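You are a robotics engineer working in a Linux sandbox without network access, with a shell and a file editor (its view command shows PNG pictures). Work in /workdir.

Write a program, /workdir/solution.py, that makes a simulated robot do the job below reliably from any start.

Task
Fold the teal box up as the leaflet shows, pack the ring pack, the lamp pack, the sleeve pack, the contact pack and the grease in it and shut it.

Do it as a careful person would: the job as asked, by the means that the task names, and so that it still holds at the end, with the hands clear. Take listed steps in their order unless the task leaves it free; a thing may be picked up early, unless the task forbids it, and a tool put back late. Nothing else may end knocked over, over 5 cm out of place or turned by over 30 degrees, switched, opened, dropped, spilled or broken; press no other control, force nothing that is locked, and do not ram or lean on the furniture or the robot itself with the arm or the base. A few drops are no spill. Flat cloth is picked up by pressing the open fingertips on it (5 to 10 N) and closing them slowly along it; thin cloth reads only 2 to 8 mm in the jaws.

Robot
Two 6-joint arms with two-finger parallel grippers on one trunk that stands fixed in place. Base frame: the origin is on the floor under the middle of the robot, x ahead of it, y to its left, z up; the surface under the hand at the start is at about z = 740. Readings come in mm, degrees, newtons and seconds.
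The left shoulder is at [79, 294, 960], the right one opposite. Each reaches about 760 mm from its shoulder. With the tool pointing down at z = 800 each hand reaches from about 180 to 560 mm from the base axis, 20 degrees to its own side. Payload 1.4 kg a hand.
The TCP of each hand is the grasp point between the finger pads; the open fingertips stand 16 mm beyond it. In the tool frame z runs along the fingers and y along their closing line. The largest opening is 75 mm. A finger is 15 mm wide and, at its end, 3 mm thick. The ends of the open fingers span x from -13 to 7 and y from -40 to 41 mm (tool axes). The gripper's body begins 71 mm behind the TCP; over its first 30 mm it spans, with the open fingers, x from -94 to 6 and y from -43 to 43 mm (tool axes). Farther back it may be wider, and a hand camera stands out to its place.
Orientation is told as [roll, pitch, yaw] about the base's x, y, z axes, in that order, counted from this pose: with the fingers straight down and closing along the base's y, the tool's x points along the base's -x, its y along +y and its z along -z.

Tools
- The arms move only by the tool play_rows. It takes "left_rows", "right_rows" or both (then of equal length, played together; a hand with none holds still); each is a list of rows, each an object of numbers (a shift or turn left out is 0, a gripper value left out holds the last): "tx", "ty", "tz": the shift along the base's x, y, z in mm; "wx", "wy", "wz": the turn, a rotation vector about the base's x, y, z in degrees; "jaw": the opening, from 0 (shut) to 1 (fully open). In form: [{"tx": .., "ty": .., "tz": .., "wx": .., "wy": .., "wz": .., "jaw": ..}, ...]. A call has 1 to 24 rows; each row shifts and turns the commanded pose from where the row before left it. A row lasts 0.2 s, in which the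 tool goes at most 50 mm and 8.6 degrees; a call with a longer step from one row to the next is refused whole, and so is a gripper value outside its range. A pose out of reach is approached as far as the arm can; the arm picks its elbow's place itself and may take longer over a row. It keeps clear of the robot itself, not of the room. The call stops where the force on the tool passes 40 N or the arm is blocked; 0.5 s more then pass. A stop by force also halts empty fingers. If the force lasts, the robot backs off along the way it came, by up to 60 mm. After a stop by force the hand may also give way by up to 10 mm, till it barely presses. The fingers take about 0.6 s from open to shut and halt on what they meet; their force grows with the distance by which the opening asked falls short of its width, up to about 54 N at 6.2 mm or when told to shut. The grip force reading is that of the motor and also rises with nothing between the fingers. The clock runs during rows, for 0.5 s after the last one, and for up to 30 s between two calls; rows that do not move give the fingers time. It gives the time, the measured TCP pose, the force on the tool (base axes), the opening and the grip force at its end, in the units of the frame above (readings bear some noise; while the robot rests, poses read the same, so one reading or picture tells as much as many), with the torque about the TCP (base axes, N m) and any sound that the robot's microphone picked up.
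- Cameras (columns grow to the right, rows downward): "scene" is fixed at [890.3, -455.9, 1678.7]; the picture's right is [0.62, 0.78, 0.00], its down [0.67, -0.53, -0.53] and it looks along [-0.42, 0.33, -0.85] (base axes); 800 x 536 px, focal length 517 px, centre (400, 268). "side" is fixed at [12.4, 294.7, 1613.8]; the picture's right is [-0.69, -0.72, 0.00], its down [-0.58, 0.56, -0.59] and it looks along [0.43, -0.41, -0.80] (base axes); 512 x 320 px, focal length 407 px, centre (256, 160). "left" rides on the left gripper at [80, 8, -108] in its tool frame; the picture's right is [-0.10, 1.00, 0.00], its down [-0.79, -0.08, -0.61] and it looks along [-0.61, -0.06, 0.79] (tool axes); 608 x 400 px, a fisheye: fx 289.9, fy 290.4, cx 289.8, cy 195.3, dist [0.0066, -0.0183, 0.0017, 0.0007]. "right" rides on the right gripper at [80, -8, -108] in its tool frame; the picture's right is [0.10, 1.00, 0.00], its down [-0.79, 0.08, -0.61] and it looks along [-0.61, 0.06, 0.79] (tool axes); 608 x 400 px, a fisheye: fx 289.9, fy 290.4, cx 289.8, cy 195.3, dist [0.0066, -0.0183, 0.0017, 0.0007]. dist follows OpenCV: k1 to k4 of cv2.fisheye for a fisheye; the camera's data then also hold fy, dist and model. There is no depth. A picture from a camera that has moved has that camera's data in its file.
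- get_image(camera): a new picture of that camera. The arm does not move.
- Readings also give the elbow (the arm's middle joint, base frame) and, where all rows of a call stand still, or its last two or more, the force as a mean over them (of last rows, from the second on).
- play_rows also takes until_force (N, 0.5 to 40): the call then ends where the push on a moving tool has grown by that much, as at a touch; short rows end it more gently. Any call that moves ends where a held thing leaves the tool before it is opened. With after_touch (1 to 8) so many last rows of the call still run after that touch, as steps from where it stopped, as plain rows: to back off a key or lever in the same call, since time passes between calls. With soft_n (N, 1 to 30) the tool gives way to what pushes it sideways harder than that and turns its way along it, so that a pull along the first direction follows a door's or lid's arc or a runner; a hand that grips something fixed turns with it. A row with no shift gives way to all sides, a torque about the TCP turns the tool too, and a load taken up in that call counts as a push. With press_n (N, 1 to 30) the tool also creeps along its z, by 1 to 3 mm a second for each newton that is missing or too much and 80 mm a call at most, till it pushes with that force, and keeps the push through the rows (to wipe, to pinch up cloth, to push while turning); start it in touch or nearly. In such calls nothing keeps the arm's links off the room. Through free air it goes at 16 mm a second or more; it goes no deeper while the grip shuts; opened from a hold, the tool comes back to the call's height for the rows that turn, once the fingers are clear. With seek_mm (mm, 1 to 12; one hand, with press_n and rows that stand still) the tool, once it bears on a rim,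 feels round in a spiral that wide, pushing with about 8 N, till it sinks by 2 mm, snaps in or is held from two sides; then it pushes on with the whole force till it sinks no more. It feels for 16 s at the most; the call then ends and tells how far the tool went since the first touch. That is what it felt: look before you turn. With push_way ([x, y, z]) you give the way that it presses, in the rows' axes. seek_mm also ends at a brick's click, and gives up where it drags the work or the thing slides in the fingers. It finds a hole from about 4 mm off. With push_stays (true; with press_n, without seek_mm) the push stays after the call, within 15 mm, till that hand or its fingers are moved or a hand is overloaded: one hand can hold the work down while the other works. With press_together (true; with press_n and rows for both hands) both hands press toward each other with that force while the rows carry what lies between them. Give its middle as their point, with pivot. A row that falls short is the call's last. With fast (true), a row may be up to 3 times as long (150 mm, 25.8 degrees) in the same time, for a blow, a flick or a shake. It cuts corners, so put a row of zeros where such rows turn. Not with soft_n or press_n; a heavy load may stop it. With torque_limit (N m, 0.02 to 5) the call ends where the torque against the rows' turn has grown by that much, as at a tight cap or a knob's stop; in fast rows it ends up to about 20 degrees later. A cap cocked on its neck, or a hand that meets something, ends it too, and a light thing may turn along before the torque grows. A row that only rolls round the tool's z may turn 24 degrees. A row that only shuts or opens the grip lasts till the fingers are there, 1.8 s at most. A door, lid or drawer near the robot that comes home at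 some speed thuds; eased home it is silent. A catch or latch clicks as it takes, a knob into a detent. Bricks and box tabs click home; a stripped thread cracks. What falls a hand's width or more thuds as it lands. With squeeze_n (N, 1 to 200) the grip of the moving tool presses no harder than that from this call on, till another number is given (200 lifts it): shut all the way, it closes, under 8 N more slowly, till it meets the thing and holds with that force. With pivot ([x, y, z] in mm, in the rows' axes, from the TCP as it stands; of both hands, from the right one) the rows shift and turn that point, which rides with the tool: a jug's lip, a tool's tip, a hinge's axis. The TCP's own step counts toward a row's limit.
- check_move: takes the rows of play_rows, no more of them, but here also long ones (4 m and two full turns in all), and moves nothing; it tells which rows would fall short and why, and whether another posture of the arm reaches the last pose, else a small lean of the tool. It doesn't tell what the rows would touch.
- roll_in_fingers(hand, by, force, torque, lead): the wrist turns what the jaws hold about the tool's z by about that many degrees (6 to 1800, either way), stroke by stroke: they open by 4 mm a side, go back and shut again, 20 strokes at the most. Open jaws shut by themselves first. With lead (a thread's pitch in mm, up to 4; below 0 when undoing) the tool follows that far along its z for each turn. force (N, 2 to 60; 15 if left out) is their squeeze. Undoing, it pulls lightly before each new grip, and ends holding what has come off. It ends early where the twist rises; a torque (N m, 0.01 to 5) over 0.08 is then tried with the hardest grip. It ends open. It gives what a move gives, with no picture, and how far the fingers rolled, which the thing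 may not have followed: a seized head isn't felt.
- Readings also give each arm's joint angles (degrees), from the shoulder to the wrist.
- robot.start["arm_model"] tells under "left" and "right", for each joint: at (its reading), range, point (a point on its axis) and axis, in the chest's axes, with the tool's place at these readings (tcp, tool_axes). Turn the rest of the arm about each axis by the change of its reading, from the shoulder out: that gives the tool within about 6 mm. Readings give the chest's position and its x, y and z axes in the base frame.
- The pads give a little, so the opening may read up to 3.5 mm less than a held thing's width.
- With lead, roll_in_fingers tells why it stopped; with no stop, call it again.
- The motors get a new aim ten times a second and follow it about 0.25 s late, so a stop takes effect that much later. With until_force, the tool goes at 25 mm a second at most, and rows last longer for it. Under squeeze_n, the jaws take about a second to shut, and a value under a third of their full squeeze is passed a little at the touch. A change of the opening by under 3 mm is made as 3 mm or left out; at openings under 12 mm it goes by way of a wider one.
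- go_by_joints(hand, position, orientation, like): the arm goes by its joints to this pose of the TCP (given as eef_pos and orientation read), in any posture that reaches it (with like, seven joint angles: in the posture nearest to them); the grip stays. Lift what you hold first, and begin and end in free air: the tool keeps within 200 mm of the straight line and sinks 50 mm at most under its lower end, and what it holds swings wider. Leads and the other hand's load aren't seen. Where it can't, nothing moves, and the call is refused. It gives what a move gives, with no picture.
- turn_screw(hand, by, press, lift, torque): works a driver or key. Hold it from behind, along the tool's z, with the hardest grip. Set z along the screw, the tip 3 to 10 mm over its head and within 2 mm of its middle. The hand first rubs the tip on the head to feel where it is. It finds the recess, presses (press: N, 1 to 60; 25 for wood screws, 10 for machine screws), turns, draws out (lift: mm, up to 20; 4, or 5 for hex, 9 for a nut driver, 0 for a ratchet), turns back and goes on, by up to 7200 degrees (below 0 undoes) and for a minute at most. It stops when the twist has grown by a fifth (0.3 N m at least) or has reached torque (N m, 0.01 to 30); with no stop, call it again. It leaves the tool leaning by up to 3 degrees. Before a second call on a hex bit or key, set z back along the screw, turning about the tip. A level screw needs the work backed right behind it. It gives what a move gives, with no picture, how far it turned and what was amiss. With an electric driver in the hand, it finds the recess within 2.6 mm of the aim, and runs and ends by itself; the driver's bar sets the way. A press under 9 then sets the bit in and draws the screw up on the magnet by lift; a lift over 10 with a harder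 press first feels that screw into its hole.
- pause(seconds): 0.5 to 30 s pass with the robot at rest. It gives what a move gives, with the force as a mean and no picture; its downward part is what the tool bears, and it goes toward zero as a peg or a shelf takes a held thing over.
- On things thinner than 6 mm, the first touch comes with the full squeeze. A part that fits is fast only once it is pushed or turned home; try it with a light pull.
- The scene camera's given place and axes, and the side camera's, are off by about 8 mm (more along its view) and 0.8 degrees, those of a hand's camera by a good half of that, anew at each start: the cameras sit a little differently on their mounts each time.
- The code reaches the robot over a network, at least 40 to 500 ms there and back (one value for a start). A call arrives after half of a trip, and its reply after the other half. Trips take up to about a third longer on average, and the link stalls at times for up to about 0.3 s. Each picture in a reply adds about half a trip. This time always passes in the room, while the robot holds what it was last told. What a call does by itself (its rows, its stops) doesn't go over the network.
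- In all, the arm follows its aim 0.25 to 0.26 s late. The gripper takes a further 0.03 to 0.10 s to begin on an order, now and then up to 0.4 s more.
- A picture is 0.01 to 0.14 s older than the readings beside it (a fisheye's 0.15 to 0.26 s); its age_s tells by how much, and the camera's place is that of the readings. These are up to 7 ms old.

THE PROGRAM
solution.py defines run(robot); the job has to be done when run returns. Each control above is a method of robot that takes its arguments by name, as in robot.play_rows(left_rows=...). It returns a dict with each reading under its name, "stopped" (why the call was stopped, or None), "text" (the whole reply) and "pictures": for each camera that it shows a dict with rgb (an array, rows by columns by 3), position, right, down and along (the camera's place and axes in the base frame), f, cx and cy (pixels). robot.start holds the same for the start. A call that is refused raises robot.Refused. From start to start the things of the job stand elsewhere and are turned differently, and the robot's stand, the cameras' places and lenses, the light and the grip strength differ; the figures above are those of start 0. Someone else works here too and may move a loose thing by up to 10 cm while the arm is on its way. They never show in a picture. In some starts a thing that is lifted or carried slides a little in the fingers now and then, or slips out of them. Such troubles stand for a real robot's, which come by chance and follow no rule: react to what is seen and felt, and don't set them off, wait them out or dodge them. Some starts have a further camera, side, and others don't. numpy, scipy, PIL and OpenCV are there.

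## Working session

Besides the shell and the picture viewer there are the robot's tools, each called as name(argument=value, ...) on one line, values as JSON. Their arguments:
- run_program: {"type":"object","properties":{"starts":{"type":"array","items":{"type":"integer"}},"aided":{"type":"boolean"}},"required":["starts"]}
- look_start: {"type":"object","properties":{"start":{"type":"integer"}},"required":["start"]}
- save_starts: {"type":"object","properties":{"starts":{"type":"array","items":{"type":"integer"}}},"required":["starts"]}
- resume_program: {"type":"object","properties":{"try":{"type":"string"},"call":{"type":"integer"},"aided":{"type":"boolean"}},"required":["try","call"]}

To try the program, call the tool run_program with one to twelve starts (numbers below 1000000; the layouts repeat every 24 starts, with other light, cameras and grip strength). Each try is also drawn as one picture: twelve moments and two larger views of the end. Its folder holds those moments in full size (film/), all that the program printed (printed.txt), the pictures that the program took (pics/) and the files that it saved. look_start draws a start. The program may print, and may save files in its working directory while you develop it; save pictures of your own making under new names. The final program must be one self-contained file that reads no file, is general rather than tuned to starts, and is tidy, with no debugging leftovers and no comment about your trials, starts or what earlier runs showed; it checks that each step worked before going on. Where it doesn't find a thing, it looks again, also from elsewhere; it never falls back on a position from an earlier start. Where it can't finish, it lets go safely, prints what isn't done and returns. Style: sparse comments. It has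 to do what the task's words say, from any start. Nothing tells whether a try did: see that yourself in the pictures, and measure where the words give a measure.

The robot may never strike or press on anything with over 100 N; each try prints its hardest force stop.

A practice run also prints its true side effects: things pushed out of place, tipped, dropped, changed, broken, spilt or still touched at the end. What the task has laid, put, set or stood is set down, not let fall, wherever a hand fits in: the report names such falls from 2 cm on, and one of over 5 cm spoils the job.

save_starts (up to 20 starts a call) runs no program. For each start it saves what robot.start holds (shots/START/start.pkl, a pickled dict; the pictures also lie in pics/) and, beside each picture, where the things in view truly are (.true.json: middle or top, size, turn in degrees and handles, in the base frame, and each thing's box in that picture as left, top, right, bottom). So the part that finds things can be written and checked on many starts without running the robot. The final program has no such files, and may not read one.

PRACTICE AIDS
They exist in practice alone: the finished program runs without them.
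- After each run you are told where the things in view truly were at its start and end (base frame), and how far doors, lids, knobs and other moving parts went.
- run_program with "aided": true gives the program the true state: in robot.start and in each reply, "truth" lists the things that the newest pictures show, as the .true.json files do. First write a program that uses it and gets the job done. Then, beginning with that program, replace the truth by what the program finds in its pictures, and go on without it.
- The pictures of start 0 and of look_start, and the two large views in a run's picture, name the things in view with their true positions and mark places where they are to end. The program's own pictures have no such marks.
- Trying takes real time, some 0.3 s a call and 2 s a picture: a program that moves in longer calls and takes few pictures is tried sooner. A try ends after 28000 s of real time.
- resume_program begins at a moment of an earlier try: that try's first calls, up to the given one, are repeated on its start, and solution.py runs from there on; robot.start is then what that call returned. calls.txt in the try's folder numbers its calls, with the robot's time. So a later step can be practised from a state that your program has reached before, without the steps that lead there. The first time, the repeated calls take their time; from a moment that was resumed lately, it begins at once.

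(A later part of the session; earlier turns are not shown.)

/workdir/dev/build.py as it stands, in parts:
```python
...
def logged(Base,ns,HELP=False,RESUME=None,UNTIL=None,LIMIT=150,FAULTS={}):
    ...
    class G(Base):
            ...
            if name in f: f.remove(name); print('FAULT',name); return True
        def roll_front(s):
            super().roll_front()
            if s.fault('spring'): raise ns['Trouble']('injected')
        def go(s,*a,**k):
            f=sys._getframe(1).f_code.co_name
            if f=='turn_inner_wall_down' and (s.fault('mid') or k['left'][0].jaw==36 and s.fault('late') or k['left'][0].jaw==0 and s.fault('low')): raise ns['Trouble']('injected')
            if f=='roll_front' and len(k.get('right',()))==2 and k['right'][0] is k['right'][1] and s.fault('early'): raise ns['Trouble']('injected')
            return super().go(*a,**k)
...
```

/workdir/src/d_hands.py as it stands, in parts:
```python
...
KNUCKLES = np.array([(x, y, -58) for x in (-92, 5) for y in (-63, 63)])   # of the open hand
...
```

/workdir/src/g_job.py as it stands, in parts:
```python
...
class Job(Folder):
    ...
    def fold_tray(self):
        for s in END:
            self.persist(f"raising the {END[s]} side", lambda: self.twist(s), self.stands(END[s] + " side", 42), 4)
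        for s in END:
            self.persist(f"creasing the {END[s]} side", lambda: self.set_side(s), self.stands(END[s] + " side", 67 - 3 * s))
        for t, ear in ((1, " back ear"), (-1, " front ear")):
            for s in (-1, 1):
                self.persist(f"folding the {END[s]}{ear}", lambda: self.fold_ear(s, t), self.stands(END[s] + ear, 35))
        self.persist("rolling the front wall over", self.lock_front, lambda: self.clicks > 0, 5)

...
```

run_program(starts=[255,259,241,254,297,299,304,305,308,309,311,298], aided=true)

```text
start 255: the program ran to its end; ended at 764 s after 398 calls; force stops 0; side effects: none; picture: runs/081_start255/film.png
truly, at the start (base frame, mm): teal box middle [499.0, -259.0, 741.0], turned -180.0 degrees; ring pack middle [597.0, -6.0, 750.0], turned 24.0 degrees; teal box inside top [499.0, -261.0, 743.0], turned -180.0 degrees; lamp pack middle [647.0, 90.0, 751.0], turned 167.0 degrees; sleeve pack middle [483.0, 88.0, 750.0], turned 42.0 degrees; contact pack middle [269.0, 0.0, 749.0], turned 45.0 degrees; grease middle [314.0, 134.0, 750.0], turned 101.0 degrees; teal box right front ear middle [370.0, -147.0, 741.0], turned to -0.0 degrees (shut 90.0, open 0.0); teal box right side middle [371.0, -260.0, 741.0], turned to 0.0 degrees (shut 90.0, open 0.0); green patch plug middle [405.0, 227.0, 745.0], turned -78.0 degrees; green patch lead middle [287.0, 261.0, 743.0]; teal box front wall middle [498.0, -146.0, 741.0], turned to -0.0 degrees (shut 90.0, open 0.0); teal box wall top middle [498.0, -116.0, 741.0], turned to -0.0 degrees (shut 90.0, open 0.0); teal box inner wall middle [498.0, -86.0, 741.0], turned to -0.0 degrees (shut 90.0, open 0.0); teal box right back ear middle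 [372.0, -373.0, 741.0], turned to 0.0 degrees (shut 90.0, open 0.0); green patch plug middle [382.0, 339.0, 745.0], turned -78.0 degrees
truly, at the end (base frame, mm): teal box middle [410.0, -27.0, 741.0], turned -150.0 degrees; ring pack middle [474.0, -33.0, 753.0], turned -58.0 degrees; teal box inside top [411.0, -28.0, 743.0], turned -150.0 degrees; lamp pack middle [398.0, -5.0, 754.0], turned 121.0 degrees; sleeve pack middle [441.0, 32.0, 753.0], turned -58.0 degrees; contact pack middle [345.0, -30.0, 752.0], turned -59.0 degrees; grease middle [391.0, -85.0, 754.0], turned 161.0 degrees; green patch plug middle [382.0, 339.0, 745.0], turned -78.0 degrees; green patch lead middle [287.0, 261.0, 743.0]; blue patch plug middle [374.0, 384.0, 746.0], turned -78.0 degrees; green patch plug middle [405.0, 227.0, 745.0], turned -78.0 degrees; blue patch lead middle [255.0, 418.0, 743.0]; blue patch plug middle [351.0, 496.0, 746.0], turned -78.0 degrees; teal box left front ear middle [430.0, 82.0, 768.0], turned to 89.6 degrees (shut 90.0, open 0.0); teal box wall top middle [368.0, 45.0, 795.0], turned to 83.9 degrees (shut 90.0, open 0.0); teal box front wall middle [366.0, 48.0, 768.0], turned to 89.5 degrees (shut 90.0, open 0.0)
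truly, parts that move: teal box right front ear turns from 90 (shut) to 0 (open) degrees: -0 at the start, -23.9 to 140.4 on the way, 89.6 at the end; teal box right side turns from 90 (shut) to 0 (open) degrees: 0 at the start, 0 to 146.6 on the way, 89.8 at the end; teal box front wall turns from 90 (shut) to 0 (open) degrees: -0 at the start, -0.3 to 90.5 on the way, 89.5 at the end; teal box wall top turns from 90 (shut) to 0 (open) degrees: -0 at the start, -0.1 to 97.2 on the way, 83.9 at the end; teal box inner wall turns from 90 (shut) to 0 (open) degrees: -0 at the start, -0 to 109.9 on the way, 95.3 at the end; teal box right back ear turns from 90 (shut) to 0 (open) degrees: 0 at the start, -22.7 to 172 on the way, 96.8 at the end; teal box right lid wing turns from 90 (shut) to 0 (open) degrees: 0 at the start, 0 to 172 on the way, 97.3 at the end; teal box back wall turns from 90 (shut) to 0 (open) degrees: -0 at the start, -2.7 to 38.9 on the way, 38.8 at the end

start 259: the program ran to its end; ended at 948 s after 445 calls; force stops 0; side effects: none; picture: runs/081_start259/film.png
truly, at the start (base frame, mm): teal box middle [499.0, -243.0, 741.0], turned -171.0 degrees; ring pack middle [547.0, 10.0, 750.0], turned -5.0 degrees; teal box inside top [499.0, -245.0, 743.0], turned -171.0 degrees; lamp pack middle [668.0, 81.0, 751.0], turned -96.0 degrees; sleeve pack middle [580.0, 156.0, 750.0], turned -138.0 degrees; contact pack middle [395.0, -5.0, 749.0], turned -141.0 degrees; grease middle [442.0, 129.0, 750.0], turned -89.0 degrees; teal box right front ear middle [355.0, -153.0, 741.0], turned to -0.0 degrees (shut 90.0, open 0.0); blue patch lead middle [255.0, 418.0, 743.0]; teal box right side middle [373.0, -264.0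, 741.0], turned to 0.0 degrees (shut 90.0, open 0.0); blue patch plug middle [351.0, 496.0, 746.0], turned -78.0 degrees; purple patch plug middle [341.0, 541.0, 746.0], turned -78.0 degrees; blue patch plug middle [374.0, 384.0, 746.0], turned -78.0 degrees; teal box wall top middle [476.0, -102.0, 741.0], turned to -0.0 degrees (shut 90.0, open 0.0); teal box front wall middle [481.0, -132.0, 741.0], turned to -0.0 degrees (shut 90.0, open 0.0); teal box inner wall middle [472.0, -73.0, 741.0], turned to -0.0 degrees (shut 90.0, open 0.0)
truly, at the end (base frame, mm): teal box middle [408.0, -27.0, 741.0], turned -150.0 degrees; ring pack middle [474.0, -36.0, 753.0], turned -51.0 degrees; teal box inside top [409.0, -29.0, 743.0], turned -150.0 degrees; lamp pack middle [395.0, -4.0, 754.0], turned -62.0 degrees; sleeve pack middle [445.0, 29.0, 753.0], turned 120.0 degrees; contact pack middle [342.0, -24.0, 752.0], turned 120.0 degrees; green patch lead middle [287.0, 261.0, 743.0]; green patch plug middle [382.0, 339.0, 745.0], turned -78.0 degrees; blue patch plug middle [374.0, 384.0, 746.0], turned -78.0 degrees; green patch plug middle [405.0, 227.0, 745.0], turned -78.0 degrees; blue patch lead middle [255.0, 418.0, 743.0]; blue patch plug middle [351.0, 496.0, 746.0], turned -78.0 degrees; teal box wall top middle [367.0, 45.0, 795.0], turned to 85.0 degrees (shut 90.0, open 0.0); teal box left front ear middle [430.0, 81.0, 768.0], turned to 89.6 degrees (shut 90.0, open 0.0); teal box front wall middle [366.0, 48.0, 768.0], turned to 89.5 degrees (shut 90.0, open 0.0); teal box inner wall middle [369.0, 42.0, 769.0], turned to 94.2 degrees (shut 90.0, open 0.0)
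truly, parts that move: teal box right front ear turns from 90 (shut) to 0 (open) degrees: -0 at the start, -23.6 to 138.1 on the way, 89.6 at the end; teal box right side turns from 90 (shut) to 0 (open) degrees: 0 at the start, 0 to 146.3 on the way, 89.6 at the end; teal box wall top turns from 90 (shut) to 0 (open) degrees: -0 at the start, -0.2 to 97.4 on the way, 85 at the end; teal box front wall turns from 90 (shut) to 0 (open) degrees: -0 at the start, -0.3 to 90.6 on the way, 89.5 at the end; teal box inner wall turns from 90 (shut) to 0 (open) degrees: -0 at the start, -0 to 110.1 on the way, 94.2 at the end; teal box right back ear turns from 90 (shut) to 0 (open) degrees: 0 at the start, -22.2 to 172 on the way, 94.4 at the end; teal box right lid wing turns from 90 (shut) to 0 (open) degrees: 0 at the start, 0 to 172 on the way, 99.6 at the end; teal box back wall turns from 90 (shut) to 0 (open) degrees: -0 at the start, -6.6 to 90.6 on the way, 89.6 at the end

start 241: the program ran to its end; ended at 896 s after 432 calls; force stops 0; side effects: none; picture: runs/081_start241/film.png
truly, at the start (base frame, mm): teal box middle [492.0, -326.0, 741.0], turned -158.0 degrees; ring pack middle [490.0, 82.0, 750.0], turned -93.0 degrees; teal box inside top [493.0, -327.0, 743.0], turned -158.0 degrees; lamp pack middle [319.0, -60.0, 751.0], turned 20.0 degrees; sleeve pack middle [294.0, -198.0, 750.0], turned 125.0 degrees; contact pack middle [575.0, -65.0, 749.0], turned 103.0 degrees; grease middle [383.0, 18.0, 750.0], turned 76.0 degrees; blue patch plug middle [351.0, 425.0, 746.0], turned -78.0 degrees; teal box right front ear middle [331.0, -271.0, 741.0], turned to -0.0 degrees (shut 90.0, open 0.0); blue patch lead middle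 [255.0, 347.0, 743.0]; purple patch plug middle [341.0, 470.0, 746.0], turned -78.0 degrees; blue patch plug middle [374.0, 314.0, 746.0], turned -78.0 degrees; teal box right side middle [374.0, -375.0, 741.0], turned to 0.0 degrees (shut 90.0, open 0.0); teal box front wall middle [449.0, -221.0, 741.0], turned to -0.0 degrees (shut 90.0, open 0.0); teal box wall top middle [438.0, -194.0, 741.0], turned to -0.0 degrees (shut 90.0, open 0.0); teal box inner wall middle [426.0, -166.0, 741.0], turned to -0.0 degrees (shut 90.0, open 0.0)
truly, at the end (base frame, mm): teal box middle [411.0, -31.0, 741.0], turned -151.0 degrees; teal box inside top [412.0, -33.0, 743.0], turned -151.0 degrees; lamp pack middle [393.0, -5.0, 754.0], turned -60.0 degrees; sleeve pack middle [441.0, 29.0, 753.0], turned -60.0 degrees; contact pack middle [347.0, -34.0, 752.0], turned 119.0 degrees; blue patch plug middle [374.0, 314.0, 746.0], turned -78.0 degrees; green patch plug middle [382.0, 268.0, 745.0], turned -78.0 degrees; blue patch lead middle [255.0, 347.0, 743.0]; green patch lead middle [287.0, 190.0, 743.0]; blue patch plug middle [351.0, 425.0, 746.0], turned -78.0 degrees; green patch plug middle [405.0, 156.0, 745.0], turned -78.0 degrees; purple patch plug middle [341.0, 470.0, 746.0], turned -78.0 degrees; teal box wall top middle [370.0, 42.0, 795.0], turned to 82.7 degrees (shut 90.0, open 0.0); teal box left front ear middle [433.0, 77.0, 768.0], turned to 89.6 degrees (shut 90.0, open 0.0); teal box front wall middle [368.0, 44.0, 768.0], turned to 89.5 degrees (shut 90.0, open 0.0); teal box inner wall middle [372.0, 38.0, 769.0], turned to 96.5 degrees (shut 90.0, open 0.0)
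truly, parts that move: teal box right front ear turns from 90 (shut) to 0 (open) degrees: -0 at the start, -28.2 to 140.4 on the way, 89.6 at the end; teal box right side turns from 90 (shut) to 0 (open) degrees: 0 at the start, 0 to 148.4 on the way, 89.6 at the end; teal box front wall turns from 90 (shut) to 0 (open) degrees: -0 at the start, -0.9 to 90.5 on the way, 89.5 at the end; teal box wall top turns from 90 (shut) to 0 (open) degrees: -0 at the start, -0.1 to 97.5 on the way, 82.7 at the end; teal box inner wall turns from 90 (shut) to 0 (open) degrees: -0 at the start, -0 to 110.3 on the way, 96.5 at the end; teal box right back ear turns from 90 (shut) to 0 (open) degrees: 0 at the start, -28 to 172 on the way, 94.5 at the end; teal box back wall turns from 90 (shut) to 0 (open) degrees: -0 at the start, -3.9 to 90.6 on the way, 90 at the end; teal box right lid wing turns from 90 (shut) to 0 (open) degrees: 0 at the start, 0 to 172 on the way, 98.2 at the end

start 254: the program ran to its end; ended at 775 s after 425 calls; force stops 0; side effects: none; picture: runs/081_start254/film.png
truly, at the start (base frame, mm): teal box middle [517.0, -199.0, 741.0], turned 176.0 degrees; ring pack middle [683.0, 53.0, 750.0], turned 177.0 degrees; teal box inside top [517.0, -200.0, 743.0], turned 176.0 degrees; lamp pack middle [401.0, -9.0, 753.0], turned 179.0 degrees; sleeve pack middle [557.0, 163.0, 750.0], turned 120.0 degrees; contact pack middle [461.0, 76.0, 749.0], turned 48.0 degrees; grease middle [344.0, 97.0, 750.0], turned 171.0 degrees; blue patch plug middle [387.0, 531.0, 746.0], turned -78.0 degrees; purple patch plug middle [376.0, 576.0, 746.0], turned -78.0 degrees; blue patch lead middle [290.0, 453.0, 743.0]; teal box right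 front ear middle [397.0, -77.0, 741.0], turned to 0.0 degrees (shut 90.0, open 0.0); teal box right side middle [389.0, -190.0, 741.0], turned to 0.0 degrees (shut 90.0, open 0.0); blue patch plug middle [410.0, 420.0, 746.0], turned -78.0 degrees; green patch plug middle [417.0, 374.0, 745.0], turned -78.0 degrees; teal box right back ear middle [382.0, -302.0, 741.0], turned to 0.0 degrees (shut 90.0, open 0.0); green patch lead middle [323.0, 297.0, 743.0]
truly, at the end (base frame, mm): teal box middle [405.0, -31.0, 741.0], turned -150.0 degrees; ring pack middle [467.0, -40.0, 753.0], turned 126.0 degrees; teal box inside top [406.0, -32.0, 743.0], turned -150.0 degrees; lamp pack middle [388.0, -3.0, 754.0], turned 121.0 degrees; sleeve pack middle [436.0, 26.0, 753.0], turned 121.0 degrees; contact pack middle [339.0, -32.0, 752.0], turned -59.0 degrees; grease middle [385.0, -89.0, 754.0], turned -32.0 degrees; green patch lead middle [323.0, 297.0, 743.0]; green patch plug middle [440.0, 263.0, 745.0], turned -78.0 degrees; green patch plug middle [417.0, 374.0, 745.0], turned -78.0 degrees; blue patch plug middle [410.0, 420.0, 746.0], turned -78.0 degrees; blue patch lead middle [290.0, 453.0, 743.0]; teal box left front ear middle [426.0, 78.0, 768.0], turned to 89.6 degrees (shut 90.0, open 0.0); teal box wall top middle [364.0, 42.0, 795.0], turned to 82.1 degrees (shut 90.0, open 0.0); teal box front wall middle [362.0, 45.0, 768.0], turned to 89.5 degrees (shut 90.0, open 0.0); teal box inner wall middle [365.0, 38.0, 769.0], turned to 97.1 degrees (shut 90.0, open 0.0)
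truly, parts that move: teal box right front ear turns from 90 (shut) to 0 (open) degrees: 0 at the start, -28.4 to 139.4 on the way, 89.6 at the end; teal box right side turns from 90 (shut) to 0 (open) degrees: 0 at the start, 0 to 148.3 on the way, 89.6 at the end; teal box right back ear turns from 90 (shut) to 0 (open) degrees: 0 at the start, -27.9 to 172 on the way, 93.7 at the end; teal box right lid wing turns from 90 (shut) to 0 (open) degrees: 0 at the start, 0 to 172 on the way, 98.1 at the end; teal box back wall turns from 90 (shut) to 0 (open) degrees: -0 at the start, -2.6 to 89.1 on the way, 89.1 at the end; teal box lid turns from 90 (shut) to 0 (open) degrees: 0 at the start, -2.1 to 93.6 on the way, 93.6 at the end; teal box inner wall turns from 90 (shut) to 0 (open) degrees: 0 at the start, -0.3 to 105.8 on the way, 97.1 at the end; teal box front wall turns from 90 (shut) to 0 (open) degrees: -0 at the start, -0.2 to 90.5 on the way, 89.5 at the end

start 297: the program ran to its end; ended at 460 s after 242 calls; force stops 0; side effects: none; picture: runs/081_start297/film.png
truly, at the start (base frame, mm): teal box middle [460.0, -162.0, 741.0], turned 168.0 degrees; ring pack middle [521.0, 155.0, 750.0], turned 33.0 degrees; teal box inside top [459.0, -164.0, 743.0], turned 168.0 degrees; lamp pack middle [466.0, 255.0, 751.0], turned -99.0 degrees; sleeve pack middle [315.0, 63.0, 750.0], turned -1.0 degrees; contact pack middle [351.0, 165.0, 749.0], turned -94.0 degrees; grease middle [385.0, 310.0, 750.0], turned 112.0 degrees; green patch lead middle [252.0, 438.0, 743.0]; blue patch lead middle [220.0, 595.0, 743.0]; green patch plug middle [346.0, 516.0, 745.0], turned -78.0 degrees; teal box right side middle [334.0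, -136.0, 741.0], turned to 0.0 degrees (shut 90.0, open 0.0); blue patch plug middle [339.0, 561.0, 746.0], turned -78.0 degrees; teal box right front ear middle [357.0, -26.0, 741.0], turned to -0.0 degrees (shut 90.0, open 0.0); green patch plug middle [369.0, 404.0, 745.0], turned -78.0 degrees; teal box right back ear middle [312.0, -246.0, 741.0], turned to 0.0 degrees (shut 90.0, open 0.0); blue patch plug middle [316.0, 673.0, 746.0], turned -78.0 degrees
truly, at the end (base frame, mm): teal box middle [422.0, -126.0, 742.0], turned -167.0 degrees; ring pack middle [521.0, 155.0, 750.0], turned 33.0 degrees; teal box inside top [423.0, -128.0, 743.0], turned -167.0 degrees; lamp pack middle [466.0, 255.0, 751.0], turned -99.0 degrees; sleeve pack middle [273.0, 120.0, 750.0], turned -77.0 degrees; contact pack middle [351.0, 165.0, 749.0], turned -94.0 degrees; grease middle [385.0, 310.0, 750.0], turned 112.0 degrees; teal box right lid wing middle [357.0, -371.0, 746.0], turned to 0.3 degrees (shut 90.0, open 0.0); green patch plug middle [369.0, 404.0, 745.0], turned -78.0 degrees; green patch lead middle [252.0, 438.0, 743.0]; teal box right back ear middle [370.0, -236.0, 769.0], turned to 64.4 degrees (shut 90.0, open 0.0); teal box lid middle [471.0, -342.0, 746.0], turned to 3.7 degrees (shut 90.0, open 0.0); teal box lid flap middle [493.0, -443.0, 751.0], turned to 0.0 degrees (shut 90.0, open 0.0); green patch plug middle [346.0, 516.0, 745.0], turned -78.0 degrees; teal box back wall middle [447.0, -237.0, 742.0], turned to -1.0 degrees (shut 90.0, open 0.0); teal box right side middle [323.0, -148.0, 769.0], turned to 89.6 degrees (shut 90.0, open 0.0)
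truly, parts that move: teal box right side turns from 90 (shut) to 0 (open) degrees: 0 at the start, -0.1 to 147.3 on the way, 89.6 at the end; teal box right front ear turns from 90 (shut) to 0 (open) degrees: -0 at the start, -26.5 to 140 on the way, 89.6 at the end; teal box right back ear turns from 90 (shut) to 0 (open) degrees: 0 at the start, -25.4 to 124.1 on the way, 64.4 at the end; teal box right lid wing turns from 90 (shut) to 0 (open) degrees: 0 at the start, 0 to 0.4 on the way, 0.3 at the end; teal box back wall turns from 90 (shut) to 0 (open) degrees: -0 at the start, -7.9 to 3.6 on the way, -1 at the end; teal box lid turns from 90 (shut) to 0 (open) degrees: 0 at the start, 0 to 19.5 on the way, 3.7 at the end; teal box lid flap turns from 90 (shut) to 0 (open) degrees: 0 at the start, 0 to 0 on the way, 0 at the end; teal box left back ear turns from 90 (shut) to 0 (open) degrees: 0 at the start, -3.3 to 118 on the way, 61.1 at the end

start 299: the program ran to its end; ended at 516 s after 280 calls; force stops 0; side effects: kitbox right front ear is still touched; picture: runs/081_start299/film.png
truly, at the start (base frame, mm): teal box middle [504.0, -308.0, 741.0], turned -163.0 degrees; ring pack middle [553.0, -11.0, 750.0], turned -147.0 degrees; teal box inside top [504.0, -310.0, 743.0], turned -163.0 degrees; lamp pack middle [378.0, -38.0, 751.0], turned 123.0 degrees; sleeve pack middle [326.0, -107.0, 750.0], turned 137.0 degrees; contact pack middle [335.0, 88.0, 749.0], turned 24.0 degrees; grease middle [475.0, 40.0, 750.0], turned 5.0 degrees; blue patch plug middle [351.0, 496.0, 746.0], turned -78.0 degrees; purple patch plug middle [341.0, 541.0, 746.0], turned -78.0 degrees; blue patch plug middle [374.0, 384.0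, 746.0], turned -78.0 degrees; blue patch lead middle [255.0, 418.0, 743.0]; green patch plug middle [382.0, 339.0, 745.0], turned -78.0 degrees; teal box right front ear middle [348.0, -237.0, 741.0], turned to -0.0 degrees (shut 90.0, open 0.0); green patch lead middle [287.0, 261.0, 743.0]; green patch plug middle [405.0, 227.0, 745.0], turned -78.0 degrees; teal box inner wall middle [453.0, -143.0, 741.0], turned to -0.0 degrees (shut 90.0, open 0.0)
truly, at the end (base frame, mm): teal box middle [313.0, 242.0, 859.0], turned 176.0 degrees; ring pack middle [380.0, 162.0, 750.0], turned 158.0 degrees; teal box inside top [314.0, 240.0, 860.0], turned 176.0 degrees; lamp pack middle [322.0, 269.0, 751.0], turned 174.0 degrees; sleeve pack middle [619.0, 162.0, 750.0], turned 166.0 degrees; contact pack middle [529.0, 126.0, 749.0], turned -20.0 degrees; grease middle [292.0, 123.0, 751.0], turned 87.0 degrees; teal box right front ear middle [291.0, 314.0, 953.0], turned to 103.6 degrees (shut 90.0, open 0.0); teal box front wall middle [343.0, 344.0, 881.0], turned to 40.7 degrees (shut 90.0, open 0.0); teal box wall top middle [361.0, 360.0, 897.0], turned to 30.3 degrees (shut 90.0, open 0.0); teal box inner wall middle [382.0, 364.0, 917.0], turned to 1.3 degrees (shut 90.0, open 0.0); teal box right side middle [253.0, 242.0, 956.0], turned to 66.6 degrees (shut 90.0, open 0.0); teal box left front ear middle [411.0, 325.0, 830.0], turned to 66.2 degrees (shut 90.0, open 0.0); teal box right back ear middle [262.0, 146.0, 936.0], turned to 66.9 degrees (shut 90.0, open 0.0); teal box left side middle [407.0, 232.0, 797.0], turned to 71.0 degrees (shut 90.0, open 0.0); teal box back wall middle [295.0, 131.0, 848.0], turned to -0.3 degrees (shut 90.0, open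 0.0)
truly, parts that move: teal box right front ear turns from 90 (shut) to 0 (open) degrees: -0 at the start, -30.1 to 139.7 on the way, 103.6 at the end; teal box inner wall turns from 90 (shut) to 0 (open) degrees: -0 at the start, -0 to 14.2 on the way, 1.3 at the end; teal box right back ear turns from 90 (shut) to 0 (open) degrees: 0 at the start, -29.3 to 128.6 on the way, 66.9 at the end; teal box right side turns from 90 (shut) to 0 (open) degrees: 0 at the start, 0 to 148.8 on the way, 66.6 at the end; teal box right lid wing turns from 90 (shut) to 0 (open) degrees: 0 at the start, 0 to 0.1 on the way, 0.1 at the end; teal box back wall turns from 90 (shut) to 0 (open) degrees: -0 at the start, -6.4 to 3.1 on the way, -0.3 at the end; teal box lid turns from 90 (shut) to 0 (open) degrees: 0 at the start, 0 to 19.5 on the way, 4.9 at the end; teal box front wall turns from 90 (shut) to 0 (open) degrees: -0 at the start, -0.1 to 90.5 on the way, 40.7 at the end

start 304: the program ran to its end; ended at 902 s after 430 calls; force stops 0; side effects: none; picture: runs/081_start304/film.png
truly, at the start (base frame, mm): teal box middle [479.0, -214.0, 741.0], turned 169.0 degrees; ring pack middle [473.0, 182.0, 750.0], turned -50.0 degrees; teal box inside top [479.0, -215.0, 743.0], turned 169.0 degrees; lamp pack middle [343.0, 200.0, 751.0], turned -26.0 degrees; sleeve pack middle [560.0, 153.0, 750.0], turned 24.0 degrees; contact pack middle [283.0, -18.0, 749.0], turned 116.0 degrees; grease middle [332.0, 84.0, 750.0], turned 159.0 degrees; blue patch plug middle [339.0, 490.0, 746.0], turned -78.0 degrees; green patch plug middle [346.0, 445.0, 745.0], turned -78.0 degrees; blue patch plug middle [316.0, 602.0, 746.0], turned -78.0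 degrees; blue patch lead middle [220.0, 524.0, 743.0]; purple patch plug middle [305.0, 647.0, 746.0], turned -78.0 degrees; green patch lead middle [252.0, 367.0, 743.0]; green patch plug middle [369.0, 333.0, 745.0], turned -78.0 degrees; teal box right side middle [353.0, -189.0, 741.0], turned to 0.0 degrees (shut 90.0, open 0.0); teal box right front ear middle [375.0, -79.0, 741.0], turned to -0.0 degrees (shut 90.0, open 0.0)
truly, at the end (base frame, mm): teal box middle [403.0, -3.0, 741.0], turned -150.0 degrees; ring pack middle [456.0, -7.0, 753.0], turned -60.0 degrees; teal box inside top [404.0, -5.0, 743.0], turned -150.0 degrees; lamp pack middle [380.0, 25.0, 754.0], turned -60.0 degrees; sleeve pack middle [430.0, 56.0, 753.0], turned -60.0 degrees; contact pack middle [335.0, -3.0, 752.0], turned 120.0 degrees; grease middle [377.0, -53.0, 754.0], turned -52.0 degrees; green patch plug middle [369.0, 333.0, 745.0], turned -78.0 degrees; green patch lead middle [252.0, 367.0, 743.0]; green patch plug middle [346.0, 445.0, 745.0], turned -78.0 degrees; blue patch plug middle [339.0, 490.0, 746.0], turned -78.0 degrees; teal box wall top middle [361.0, 69.0, 795.0], turned to 84.2 degrees (shut 90.0, open 0.0); teal box left front ear middle [424.0, 105.0, 768.0], turned to 89.6 degrees (shut 90.0, open 0.0); teal box front wall middle [360.0, 72.0, 768.0], turned to 89.5 degrees (shut 90.0, open 0.0); teal box inner wall middle [363.0, 66.0, 769.0], turned to 94.9 degrees (shut 90.0, open 0.0); teal box lid flap middle [365.0, 62.0, 766.0], turned to 85.4 degrees (shut 90.0, open 0.0)
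truly, parts that move: teal box right side turns from 90 (shut) to 0 (open) degrees: 0 at the start, 0 to 147.9 on the way, 89.7 at the end; teal box right front ear turns from 90 (shut) to 0 (open) degrees: -0 at the start, -27.9 to 138.5 on the way, 89.6 at the end; teal box right back ear turns from 90 (shut) to 0 (open) degrees: 0 at the start, -26.6 to 172 on the way, 89.9 at the end; teal box right lid wing turns from 90 (shut) to 0 (open) degrees: 0 at the start, 0 to 172 on the way, 98.6 at the end; teal box back wall turns from 90 (shut) to 0 (open) degrees: -0 at the start, -3.3 to 90.6 on the way, 87.9 at the end; teal box lid turns from 90 (shut) to 0 (open) degrees: 0 at the start, -0.1 to 94.4 on the way, 94.4 at the end; teal box lid flap turns from 90 (shut) to 0 (open) degrees: 0 at the start, 0 to 130.3 on the way, 85.4 at the end; teal box inner wall turns from 90 (shut) to 0 (open) degrees: -0 at the start, -0 to 109.6 on the way, 94.9 at the end

start 305: the program ran to its end; ended at 896 s after 504 calls; force stops 0; side effects: none; picture: runs/081_start305/film.png
truly, at the start (base frame, mm): teal box middle [562.0, -289.0, 741.0], turned 170.0 degrees; ring pack middle [604.0, 41.0, 750.0], turned 50.0 degrees; teal box inside top [561.0, -291.0, 743.0], turned 170.0 degrees; lamp pack middle [318.0, -111.0, 751.0], turned -146.0 degrees; sleeve pack middle [528.0, 67.0, 750.0], turned -143.0 degrees; contact pack middle [410.0, -40.0, 749.0], turned -86.0 degrees; grease middle [426.0, 112.0, 750.0], turned 102.0 degrees; teal box right front ear middle [454.0, -157.0, 741.0], turned to -0.0 degrees (shut 90.0, open 0.0); blue patch lead middle [255.0, 418.0, 743.0]; teal box right side middle [435.0, -267.0, 741.0],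 turned to 0.0 degrees (shut 90.0, open 0.0); blue patch plug middle [351.0, 496.0, 746.0], turned -78.0 degrees; blue patch plug middle [374.0, 384.0, 746.0], turned -78.0 degrees; purple patch plug middle [341.0, 541.0, 746.0], turned -78.0 degrees; green patch plug middle [382.0, 339.0, 745.0], turned -78.0 degrees; green patch lead middle [287.0, 261.0, 743.0]; teal box right back ear middle [417.0, -378.0, 741.0], turned to 0.0 degrees (shut 90.0, open 0.0)
truly, at the end (base frame, mm): teal box middle [414.0, -33.0, 741.0], turned -149.0 degrees; ring pack middle [476.0, -42.0, 753.0], turned -58.0 degrees; teal box inside top [415.0, -35.0, 743.0], turned -149.0 degrees; lamp pack middle [397.0, -10.0, 754.0], turned 122.0 degrees; sleeve pack middle [445.0, 25.0, 753.0], turned 122.0 degrees; contact pack middle [351.0, -36.0, 752.0], turned -58.0 degrees; grease middle [395.0, -94.0, 754.0], turned 147.0 degrees; green patch plug middle [382.0, 339.0, 745.0], turned -78.0 degrees; green patch lead middle [287.0, 261.0, 743.0]; blue patch plug middle [374.0, 384.0, 746.0], turned -78.0 degrees; green patch plug middle [405.0, 227.0, 745.0], turned -78.0 degrees; blue patch lead middle [255.0, 418.0, 743.0]; teal box left front ear middle [434.0, 75.0, 768.0], turned to 89.6 degrees (shut 90.0, open 0.0); teal box wall top middle [371.0, 38.0, 795.0], turned to 80.2 degrees (shut 90.0, open 0.0); teal box front wall middle [370.0, 41.0, 768.0], turned to 89.6 degrees (shut 90.0, open 0.0); teal box inner wall middle [373.0, 35.0, 770.0], turned to 98.9 degrees (shut 90.0, open 0.0)
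truly, parts that move: teal box right front ear turns from 90 (shut) to 0 (open) degrees: -0 at the start, -25.5 to 140.4 on the way, 89.6 at the end; teal box right side turns from 90 (shut) to 0 (open) degrees: 0 at the start, 0 to 146.9 on the way, 89.7 at the end; teal box right back ear turns from 90 (shut) to 0 (open) degrees: 0 at the start, -24.4 to 172 on the way, 93.4 at the end; teal box right lid wing turns from 90 (shut) to 0 (open) degrees: 0 at the start, 0 to 172 on the way, 99.2 at the end; teal box back wall turns from 90 (shut) to 0 (open) degrees: -0 at the start, -6.7 to 90.6 on the way, 90.4 at the end; teal box lid turns from 90 (shut) to 0 (open) degrees: 0 at the start, -0.8 to 92.8 on the way, 92.8 at the end; teal box lid flap turns from 90 (shut) to 0 (open) degrees: 0 at the start, 0 to 133 on the way, 87 at the end; teal box left back ear turns from 90 (shut) to 0 (open) degrees: 0 at the start, -2.9 to 172 on the way, 93.2 at the end

start 308: the program ran to its end; ended at 990 s after 534 calls; force stops 0; side effects: none; picture: runs/081_start308/film.png
truly, at the start (base frame, mm): teal box middle [555.0, -210.0, 741.0], turned 158.0 degrees; ring pack middle [700.0, 116.0, 750.0], turned 114.0 degrees; teal box inside top [554.0, -211.0, 743.0], turned 158.0 degrees; lamp pack middle [499.0, 70.0, 751.0], turned -112.0 degrees; sleeve pack middle [434.0, 150.0, 750.0], turned -106.0 degrees; contact pack middle [321.0, 166.0, 749.0], turned -148.0 degrees; grease middle [360.0, -12.0, 750.0], turned 25.0 degrees; blue patch plug middle [387.0, 531.0, 746.0], turned -78.0 degrees; purple patch plug middle [376.0, 576.0, 746.0], turned -78.0 degrees; blue patch lead middle [290.0, 453.0, 743.0]; blue patch plug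 middle [410.0, 420.0, 746.0], turned -78.0 degrees; teal box right side middle [436.0, -161.0, 741.0], turned to 0.0 degrees (shut 90.0, open 0.0); green patch plug middle [417.0, 374.0, 745.0], turned -78.0 degrees; teal box right back ear middle [394.0, -266.0, 741.0], turned to 0.0 degrees (shut 90.0, open 0.0); teal box right front ear middle [479.0, -57.0, 741.0], turned to -0.0 degrees (shut 90.0, open 0.0); green patch lead middle [323.0, 297.0, 743.0]
truly, at the end (base frame, mm): teal box middle [417.0, -29.0, 741.0], turned -147.0 degrees; ring pack middle [476.0, -32.0, 753.0], turned 133.0 degrees; teal box inside top [418.0, -31.0, 743.0], turned -147.0 degrees; lamp pack middle [405.0, -9.0, 764.0], turned -57.0 degrees; sleeve pack middle [445.0, 30.0, 753.0], turned 125.0 degrees; contact pack middle [348.0, -29.0, 752.0], turned 123.0 degrees; grease middle [402.0, -93.0, 754.0], turned 102.0 degrees; green patch lead middle [323.0, 297.0, 743.0]; green patch plug middle [440.0, 263.0, 745.0], turned -78.0 degrees; green patch plug middle [417.0, 374.0, 745.0], turned -78.0 degrees; blue patch plug middle [410.0, 420.0, 746.0], turned -78.0 degrees; blue patch lead middle [290.0, 453.0, 743.0]; teal box left front ear middle [433.0, 80.0, 768.0], turned to 89.6 degrees (shut 90.0, open 0.0); teal box wall top middle [372.0, 41.0, 795.0], turned to 79.8 degrees (shut 90.0, open 0.0); teal box front wall middle [370.0, 44.0, 768.0], turned to 89.6 degrees (shut 90.0, open 0.0); blue patch plug middle [387.0, 531.0, 746.0], turned -78.0 degrees
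truly, parts that move: teal box right side turns from 90 (shut) to 0 (open) degrees: 0 at the start, 0 to 146 on the way, 89.6 at the end; teal box right back ear turns from 90 (shut) to 0 (open) degrees: 0 at the start, -21.2 to 172 on the way, 93.7 at the end; teal box right front ear turns from 90 (shut) to 0 (open) degrees: -0 at the start, -22.6 to 134.2 on the way, 89.6 at the end; teal box right lid wing turns from 90 (shut) to 0 (open) degrees: 0 at the start, 0 to 172 on the way, 98.1 at the end; teal box back wall turns from 90 (shut) to 0 (open) degrees: -0 at the start, -3.2 to 90.6 on the way, 90.6 at the end; teal box lid turns from 90 (shut) to 0 (open) degrees: 0 at the start, -4.6 to 92.6 on the way, 92.6 at the end; teal box lid flap turns from 90 (shut) to 0 (open) degrees: 0 at the start, 0 to 133.7 on the way, 87.2 at the end; teal box left lid wing turns from 90 (shut) to 0 (open) degrees: 0 at the start, 0 to 172 on the way, 98.7 at the end

start 309: the program ran to its end; ended at 981 s after 497 calls; force stops 0; side effects: none; picture: runs/081_start309/film.png
truly, at the start (base frame, mm): teal box middle [517.0, -223.0, 741.0], turned 166.0 degrees; ring pack middle [328.0, -60.0, 750.0], turned -41.0 degrees; teal box inside top [516.0, -225.0, 743.0], turned 166.0 degrees; lamp pack middle [426.0, 131.0, 751.0], turned 132.0 degrees; sleeve pack middle [291.0, 95.0, 750.0], turned -56.0 degrees; contact pack middle [551.0, 87.0, 749.0], turned -39.0 degrees; grease middle [355.0, 29.0, 750.0], turned -178.0 degrees; green patch plug middle [405.0, 227.0, 745.0], turned -78.0 degrees; green patch lead middle [287.0, 261.0, 743.0]; teal box right side middle [393.0, -192.0, 741.0], turned to 0.0 degrees (shut 90.0, open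 0.0); teal box right front ear middle [421.0, -83.0, 741.0], turned to -0.0 degrees (shut 90.0, open 0.0); green patch plug middle [382.0, 339.0, 745.0], turned -78.0 degrees; teal box right back ear middle [365.0, -301.0, 741.0], turned to 0.0 degrees (shut 90.0, open 0.0); blue patch plug middle [374.0, 384.0, 746.0], turned -78.0 degrees; blue patch lead middle [255.0, 418.0, 743.0]; teal box inner wall middle [559.0, -56.0, 741.0], turned to -0.0 degrees (shut 90.0, open 0.0)
truly, at the end (base frame, mm): teal box middle [415.0, -32.0, 741.0], turned -152.0 degrees; ring pack middle [476.0, -39.0, 753.0], turned -61.0 degrees; teal box inside top [415.0, -34.0, 743.0], turned -152.0 degrees; lamp pack middle [400.0, -5.0, 754.0], turned 120.0 degrees; sleeve pack middle [449.0, 26.0, 753.0], turned -60.0 degrees; contact pack middle [353.0, -29.0, 752.0], turned -60.0 degrees; grease middle [397.0, -90.0, 754.0], turned -43.0 degrees; green patch plug middle [382.0, 339.0, 745.0], turned -78.0 degrees; green patch lead middle [287.0, 261.0, 743.0]; blue patch plug middle [374.0, 384.0, 746.0], turned -78.0 degrees; green patch plug middle [405.0, 227.0, 745.0], turned -78.0 degrees; blue patch lead middle [255.0, 418.0, 743.0]; blue patch plug middle [351.0, 496.0, 746.0], turned -78.0 degrees; teal box wall top middle [375.0, 42.0, 795.0], turned to 82.2 degrees (shut 90.0, open 0.0); teal box left front ear middle [439.0, 76.0, 768.0], turned to 89.6 degrees (shut 90.0, open 0.0); purple patch plug middle [341.0, 541.0, 746.0], turned -78.0 degrees
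truly, parts that move: teal box right side turns from 90 (shut) to 0 (open) degrees: 0 at the start, 0 to 145.8 on the way, 89.6 at the end; teal box right front ear turns from 90 (shut) to 0 (open) degrees: -0 at the start, -21.5 to 136.6 on the way, 89.6 at the end; teal box right back ear turns from 90 (shut) to 0 (open) degrees: 0 at the start, -20.6 to 172 on the way, 94.1 at the end; teal box inner wall turns from 90 (shut) to 0 (open) degrees: -0 at the start, -0 to 110 on the way, 97 at the end; teal box right lid wing turns from 90 (shut) to 0 (open) degrees: 0 at the start, 0 to 172 on the way, 99.1 at the end; teal box back wall turns from 90 (shut) to 0 (open) degrees: -0 at the start, -7 to 89.2 on the way, 89.2 at the end; teal box lid turns from 90 (shut) to 0 (open) degrees: 0 at the start, -0.9 to 93.5 on the way, 93.5 at the end; teal box lid flap turns from 90 (shut) to 0 (open) degrees: 0 at the start, 0 to 133 on the way, 86.3 at the end

start 311: the program ran to its end; ended at 667 s after 302 calls; force stops 0; side effects: none; picture: runs/081_start311/film.png
truly, at the start (base frame, mm): teal box middle [524.0, -259.0, 741.0], turned -159.0 degrees; ring pack middle [572.0, 129.0, 750.0], turned -44.0 degrees; teal box inside top [524.0, -260.0, 743.0], turned -159.0 degrees; lamp pack middle [429.0, 34.0, 751.0], turned -78.0 degrees; sleeve pack middle [474.0, 209.0, 750.0], turned -60.0 degrees; contact pack middle [358.0, 97.0, 749.0], turned -143.0 degrees; grease middle [261.0, 178.0, 750.0], turned -34.0 degrees; teal box right front ear middle [364.0, -200.0, 741.0], turned to -0.0 degrees (shut 90.0, open 0.0); green patch plug middle [405.0, 298.0, 745.0], turned -78.0 degrees; teal box inner wall middle [462.0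, -98.0, 741.0], turned to -0.0 degrees (shut 90.0, open 0.0); teal box right side middle [404.0, -305.0, 741.0], turned to 0.0 degrees (shut 90.0, open 0.0); teal box wall top middle [472.0, -125.0, 741.0], turned to -0.0 degrees (shut 90.0, open 0.0); green patch lead middle [287.0, 332.0, 743.0]; teal box front wall middle [483.0, -153.0, 741.0], turned to -0.0 degrees (shut 90.0, open 0.0); green patch plug middle [382.0, 410.0, 745.0], turned -78.0 degrees; teal box right back ear middle [445.0, -410.0, 741.0], turned to 0.0 degrees (shut 90.0, open 0.0)
truly, at the end (base frame, mm): teal box middle [426.0, -207.0, 742.0], turned -172.0 degrees; ring pack middle [572.0, 129.0, 750.0], turned -44.0 degrees; teal box inside top [427.0, -208.0, 743.0], turned -172.0 degrees; lamp pack middle [598.0, 220.0, 751.0], turned -8.0 degrees; sleeve pack middle [474.0, 209.0, 750.0], turned -60.0 degrees; contact pack middle [356.0, 173.0, 749.0], turned 157.0 degrees; grease middle [261.0, 178.0, 750.0], turned -34.0 degrees; teal box right lid wing middle [343.0, -446.0, 749.0], turned to 0.1 degrees (shut 90.0, open 0.0); green patch lead middle [287.0, 332.0, 743.0]; teal box right back ear middle [365.0, -312.0, 770.0], turned to 65.8 degrees (shut 90.0, open 0.0); green patch plug middle [405.0, 298.0, 745.0], turned -78.0 degrees; green patch plug middle [382.0, 410.0, 745.0], turned -78.0 degrees; teal box lid middle [459.0, -425.0, 748.0], turned to 4.8 degrees (shut 90.0, open 0.0); blue patch plug middle [374.0, 455.0, 746.0], turned -78.0 degrees; teal box right side middle [324.0, -222.0, 768.0], turned to 86.4 degrees (shut 90.0, open 0.0); teal box back wall middle [443.0, -319.0, 742.0], turned to -0.0 degrees (shut 90.0, open 0.0)
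truly, parts that move: teal box right front ear turns from 90 (shut) to 0 (open) degrees: -0 at the start, -28.9 to 139.7 on the way, 81.9 at the end; teal box inner wall turns from 90 (shut) to 0 (open) degrees: -0 at the start, -0 to 14.1 on the way, 1.3 at the end; teal box right side turns from 90 (shut) to 0 (open) degrees: 0 at the start, 0 to 148.4 on the way, 86.4 at the end; teal box wall top turns from 90 (shut) to 0 (open) degrees: -0 at the start, -0.2 to 63.5 on the way, 32.6 at the end; teal box front wall turns from 90 (shut) to 0 (open) degrees: -0 at the start, -0.3 to 90.6 on the way, 39 at the end; teal box right back ear turns from 90 (shut) to 0 (open) degrees: 0 at the start, -28 to 125 on the way, 65.8 at the end; teal box right lid wing turns from 90 (shut) to 0 (open) degrees: 0 at the start, 0 to 0.1 on the way, 0.1 at the end; teal box back wall turns from 90 (shut) to 0 (open) degrees: -0 at the start, -2.6 to 3.6 on the way, -0 at the end

start 298: the program ran to its end; ended at 801 s after 422 calls; force stops 0; side effects: none; picture: runs/081_start298/film.png
truly, at the start (base frame, mm): teal box middle [486.0, -191.0, 741.0], turned -171.0 degrees; ring pack middle [522.0, 178.0, 750.0], turned -64.0 degrees; teal box inside top [487.0, -193.0, 743.0], turned -171.0 degrees; lamp pack middle [417.0, 151.0, 751.0], turned 20.0 degrees; sleeve pack middle [271.0, -4.0, 750.0], turned 23.0 degrees; contact pack middle [343.0, 77.0, 749.0], turned -116.0 degrees; grease middle [240.0, 95.0, 750.0], turned -71.0 degrees; teal box right front ear middle [343.0, -99.0, 741.0], turned to -0.0 degrees (shut 90.0, open 0.0); teal box right side middle [360.0, -210.0, 741.0], turned to 0.0 degrees (shut 90.0, open 0.0); green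 patch plug middle [369.0, 333.0, 745.0], turned -78.0 degrees; teal box front wall middle [469.0, -79.0, 741.0], turned to -0.0 degrees (shut 90.0, open 0.0); teal box wall top middle [465.0, -49.0, 741.0], turned to -0.0 degrees (shut 90.0, open 0.0); teal box inner wall middle [461.0, -20.0, 741.0], turned to -0.0 degrees (shut 90.0, open 0.0); teal box right back ear middle [376.0, -321.0, 741.0], turned to 0.0 degrees (shut 90.0, open 0.0); green patch lead middle [252.0, 367.0, 743.0]; green patch plug middle [346.0, 445.0, 745.0], turned -78.0 degrees
truly, at the end (base frame, mm): teal box middle [411.0, -33.0, 741.0], turned -151.0 degrees; ring pack middle [472.0, -40.0, 753.0], turned -61.0 degrees; teal box inside top [412.0, -35.0, 743.0], turned -151.0 degrees; lamp pack middle [395.0, -7.0, 754.0], turned -61.0 degrees; sleeve pack middle [444.0, 26.0, 753.0], turned 116.0 degrees; contact pack middle [347.0, -33.0, 752.0], turned 119.0 degrees; grease middle [390.0, -88.0, 754.0], turned -51.0 degrees; green patch plug middle [369.0, 333.0, 745.0], turned -78.0 degrees; green patch lead middle [252.0, 367.0, 743.0]; green patch plug middle [346.0, 445.0, 745.0], turned -78.0 degrees; blue patch plug middle [339.0, 490.0, 746.0], turned -78.0 degrees; teal box wall top middle [371.0, 40.0, 795.0], turned to 86.1 degrees (shut 90.0, open 0.0); teal box left front ear middle [434.0, 75.0, 768.0], turned to 89.6 degrees (shut 90.0, open 0.0); teal box front wall middle [369.0, 43.0, 768.0], turned to 89.5 degrees (shut 90.0, open 0.0); teal box inner wall middle [372.0, 37.0, 769.0], turned to 93.1 degrees (shut 90.0, open 0.0); teal box lid flap middle [375.0, 33.0, 769.0], turned to 86.7 degrees (shut 90.0, open 0.0)
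truly, parts that move: teal box right front ear turns from 90 (shut) to 0 (open) degrees: -0 at the start, -27.8 to 141.1 on the way, 89.6 at the end; teal box right side turns from 90 (shut) to 0 (open) degrees: 0 at the start, -0.1 to 148 on the way, 89.7 at the end; teal box front wall turns from 90 (shut) to 0 (open) degrees: -0 at the start, -0.1 to 90.6 on the way, 89.5 at the end; teal box wall top turns from 90 (shut) to 0 (open) degrees: -0 at the start, -0.2 to 97.1 on the way, 86.1 at the end; teal box inner wall turns from 90 (shut) to 0 (open) degrees: -0 at the start, -0 to 110.2 on the way, 93.1 at the end; teal box right back ear turns from 90 (shut) to 0 (open) degrees: 0 at the start, -27.3 to 172 on the way, 94.1 at the end; teal box right lid wing turns from 90 (shut) to 0 (open) degrees: 0 at the start, 0 to 172 on the way, 97.8 at the end; teal box back wall turns from 90 (shut) to 0 (open) degrees: -0 at the start, -2.7 to 89.8 on the way, 89.7 at the end
```

```bash
cd /workdir
mkdir -p keep/src081; cp src/*.py keep/src081/; for d in runs/081_*; do echo "-- ${d:9}: $(grep -h '^[a-zA-Z]' $d/out.txt | grep -v '^edge' | cut -c1-110 | sed 's/rolling the front wall over/ROLL/' | tr '\n' ';')"; done
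```

```text
-- start241: DONE real 62.660661105314894;
-- start254: DONE real 56.1788872440656;
-- start255: DONE real 57.12609910170237;
-- start259: DONE real 65.09503032366435;
-- start297: FAULT late;ROLL: injected;Not done: bending the near wing (it failed every time), and all that comes after it.;
-- start298: FAULT late;ROLL: injected;DONE real 57.909594841798146;
-- start299: FAULT mid;ROLL: injected;ROLL: the front wall fell back;ROLL: missed the front wall;Not done: ROLL (lost sight of the box), and all that comes after it.;
-- start304: FAULT low;ROLL: injected;DONE real 64.43821069399516;
-- start305: FAULT late;ROLL: injected;FAULT shove;DONE real 63.58096498250961;
-- start308: FAULT early;ROLL: injected;ROLL: the front wall fell back;packing the ring pack: a pose was out of reach;DONE real 68.90667975743612;
-- start309: FAULT low;ROLL: injected;FAULT shove;DONE real 69.91167576710383;
-- start311: FAULT mid;ROLL: injected;ROLL: the front wall fell back;ROLL: the inner wall is not down;ROLL: the front wall fell back;ROLL: the front wall fell back;Not done: ROLL (it failed every time), and all that comes after it.;
```

```bash
cd /workdir; sed -n '/FAULT/,$p' runs/081_start311/out.txt | grep -v "park\|restate" | cut -c1-170 | sed 's/turn_inner_wall_down/tiwd/; s/roll_front/rf/' | sed -n 1,44p
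```

```text
FAULT mid
rolling the front wall over: injected
#179 let_go t=405 l[33 -74 67] e[-1 -1 4] F[-1 0 2] o57/0 | I=10 T=64 F=90 LFe=107
#180 let_go t=407 l[44 -85 104] e[-2 -4 -6] F[0 -2 -1] o75/0 | RFe=87 I=1 T=33 F=53 LFe=80
#181 let_go t=409 r[103 36 30] e[0 0 1] F[2 0 0] o2/60 | RFe=88
#182 let_go t=412 r[106 49 108] e[2 1 -2] F[-1 1 -2] o75/0 | RFe=85 R=87 L=80
#187 look t=423 r[68 122 175] e[-1 2 0] F[1 0 1] o75/0 | 
 fit right ok 190/0 e[-0.1 -1.4 0.2] 
#190 look t=429 l[52 -113 177] e[2 1 2] F[1 -1 -1] o75/0 | F=48 LFe=78
 fit left ok 343/4 e[-0.2 -2.6 0.4] RFe:64/84 I:15/1 T:18/33 LFe:68/78
#193 look t=437 l[62 -81 176] e[2 -1 1] F[1 -3 -1] o75/0 | L=79
 fit left ok 201/3 e[2.1 -2.9 -0.1] RFe:64/84 I:70/1 T:62/33 LFe:69/78
#195 look t=440 r[113 37 175] e[2 0 0] F[-1 0 0] o75/0 | 
 fit right ok 194/1 e[1.3 -1.3 0.3] RFe:64/84 LFe:69/78
#197 rf t=444 l[31 -250 107] e[1 0 -3] F[-1 0 -2] o0/46 r[120 59 98] e[1 -1 0] F[4 -1 0] o45/0 | 
#198 rf t=446 l[30 -240 46] e[0 0 1] F[0 -2 1] o0/46 r[106 35 31] e[0 0 2] F[2 0 2] o45/0 | 
#199 rf t=448 r[106 35 31] e[0 0 2] F[0 0 1] o2/60 | 434,-210,189 RFe=78 R=80
#200 rf t=450 l[31 -181 12] e[1 -1 2] F[1 -2 2] o0/46 | 
#201 rf t=453 l[31 -180 17] e[1 -2 -3] F[-1 1 -2] o0/46 r[114 35 28] e[4 0 0] F[2 0 16] o2/60 | 434,-211,189 RFe=74 R=72
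#202 rf t=457 l[29 -98 101] e[-1 7 9] F[2 -3 0] o0/46 | RFe=81 T=36 F=66 LFe=82
#203 rf t=459 r[103 36 30] e[2 1 1] F[2 -1 16] o2/60 | RFe=88 R=90
#204 rf t=462 l[30 -56 69] e[0 -16 1] F[0 -4 7] o57/2 | I=2 T=40 F=59 LFe=79 L=75
#205 tiwd t=464 l[34 -76 26] e[4 -35 -22] F[1 -5 4] o54/1 | RFe=85 I=4 T=44 F=35 LFe=63 L=73
rolling the front wall over: the front wall fell back
#206 let_go t=466 l[33 -105 25] e[-1 -2 1] F[0 1 1] o54/0 | T=43
#207 let_go t=468 l[48 -108 103] e[2 -1 -7] F[0 -3 -2] o75/0 | RFe=86 I=1 T=33 F=39 LFe=65
#208 let_go t=470 r[102 35 31] e[-1 -1 1] F[-4 1 2] o2/60 | 434,-210,189 
#209 let_go t=473 r[104 46 109] e[1 -1 -1] F[4 0 -1] o75/0 | RFe=82 R=86
#214 look t=484 r[69 119 176] e[1 -1 1] F[0 -1 0] o75/0 | 
 fit right ok 188/1 e[-0.2 -2.3 0.4] 
#217 look t=490 l[49 -116 178] e[-1 -1 3] F[0 -1 0] o75/0 | 
 fit left ok 354/2 e[-1.4 -2.8 0.5] RFe:63/82 RBe:56/66
#220 look t=498 l[63 -81 175] e[3 -1 0] F[0 -1 0] o75/0 | L=71
 fit left ok 200/5 e[1.8 -3.1 -0. ] RFe:63/82 I:118/1 T:107/33 F:102/39
#222 look t=500 l[55 -153 173] e[1 0 -2] F[-2 2 1] o75/0 | 
 fit left ok 226/9 e[-0.2 -4. 0.7] RFe:61/82 I:143/1 T:126/33 F:87/39
#224 take_wall t=504 l[81 -83 99] e[0 0 2] F[3 -12 -2] o44/0 | 
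#225 take_wall t=506 l[45 -83 30] e[0 0 4] F[3 -11 0] o44/0 | 
#226 take_wall t=508 l[45 -83 30] e[0 0 4] F[0 -1 1] o2/60 | 434,-213,189 RFe=90
rolling the front wall over: the inner wall is not down
#227 let_go t=509 l[45 -83 31] e[0 0 1] F[2 -5 0] o2/60 | 
#228 let_go t=512 l[62 -86 100] e[1 -3 -10] F[3 -7 -2] o75/0 | 432,-205,189 RFe=81 F=37 LFe=64
#229 let_go t=513 r[167 182 188] e[0 1 0] F[-2 0 1] o75/0 | 
#230 let_go t=515 r[167 182 188] e[0 0 0] F[-2 0 0] o75/0 | 
```

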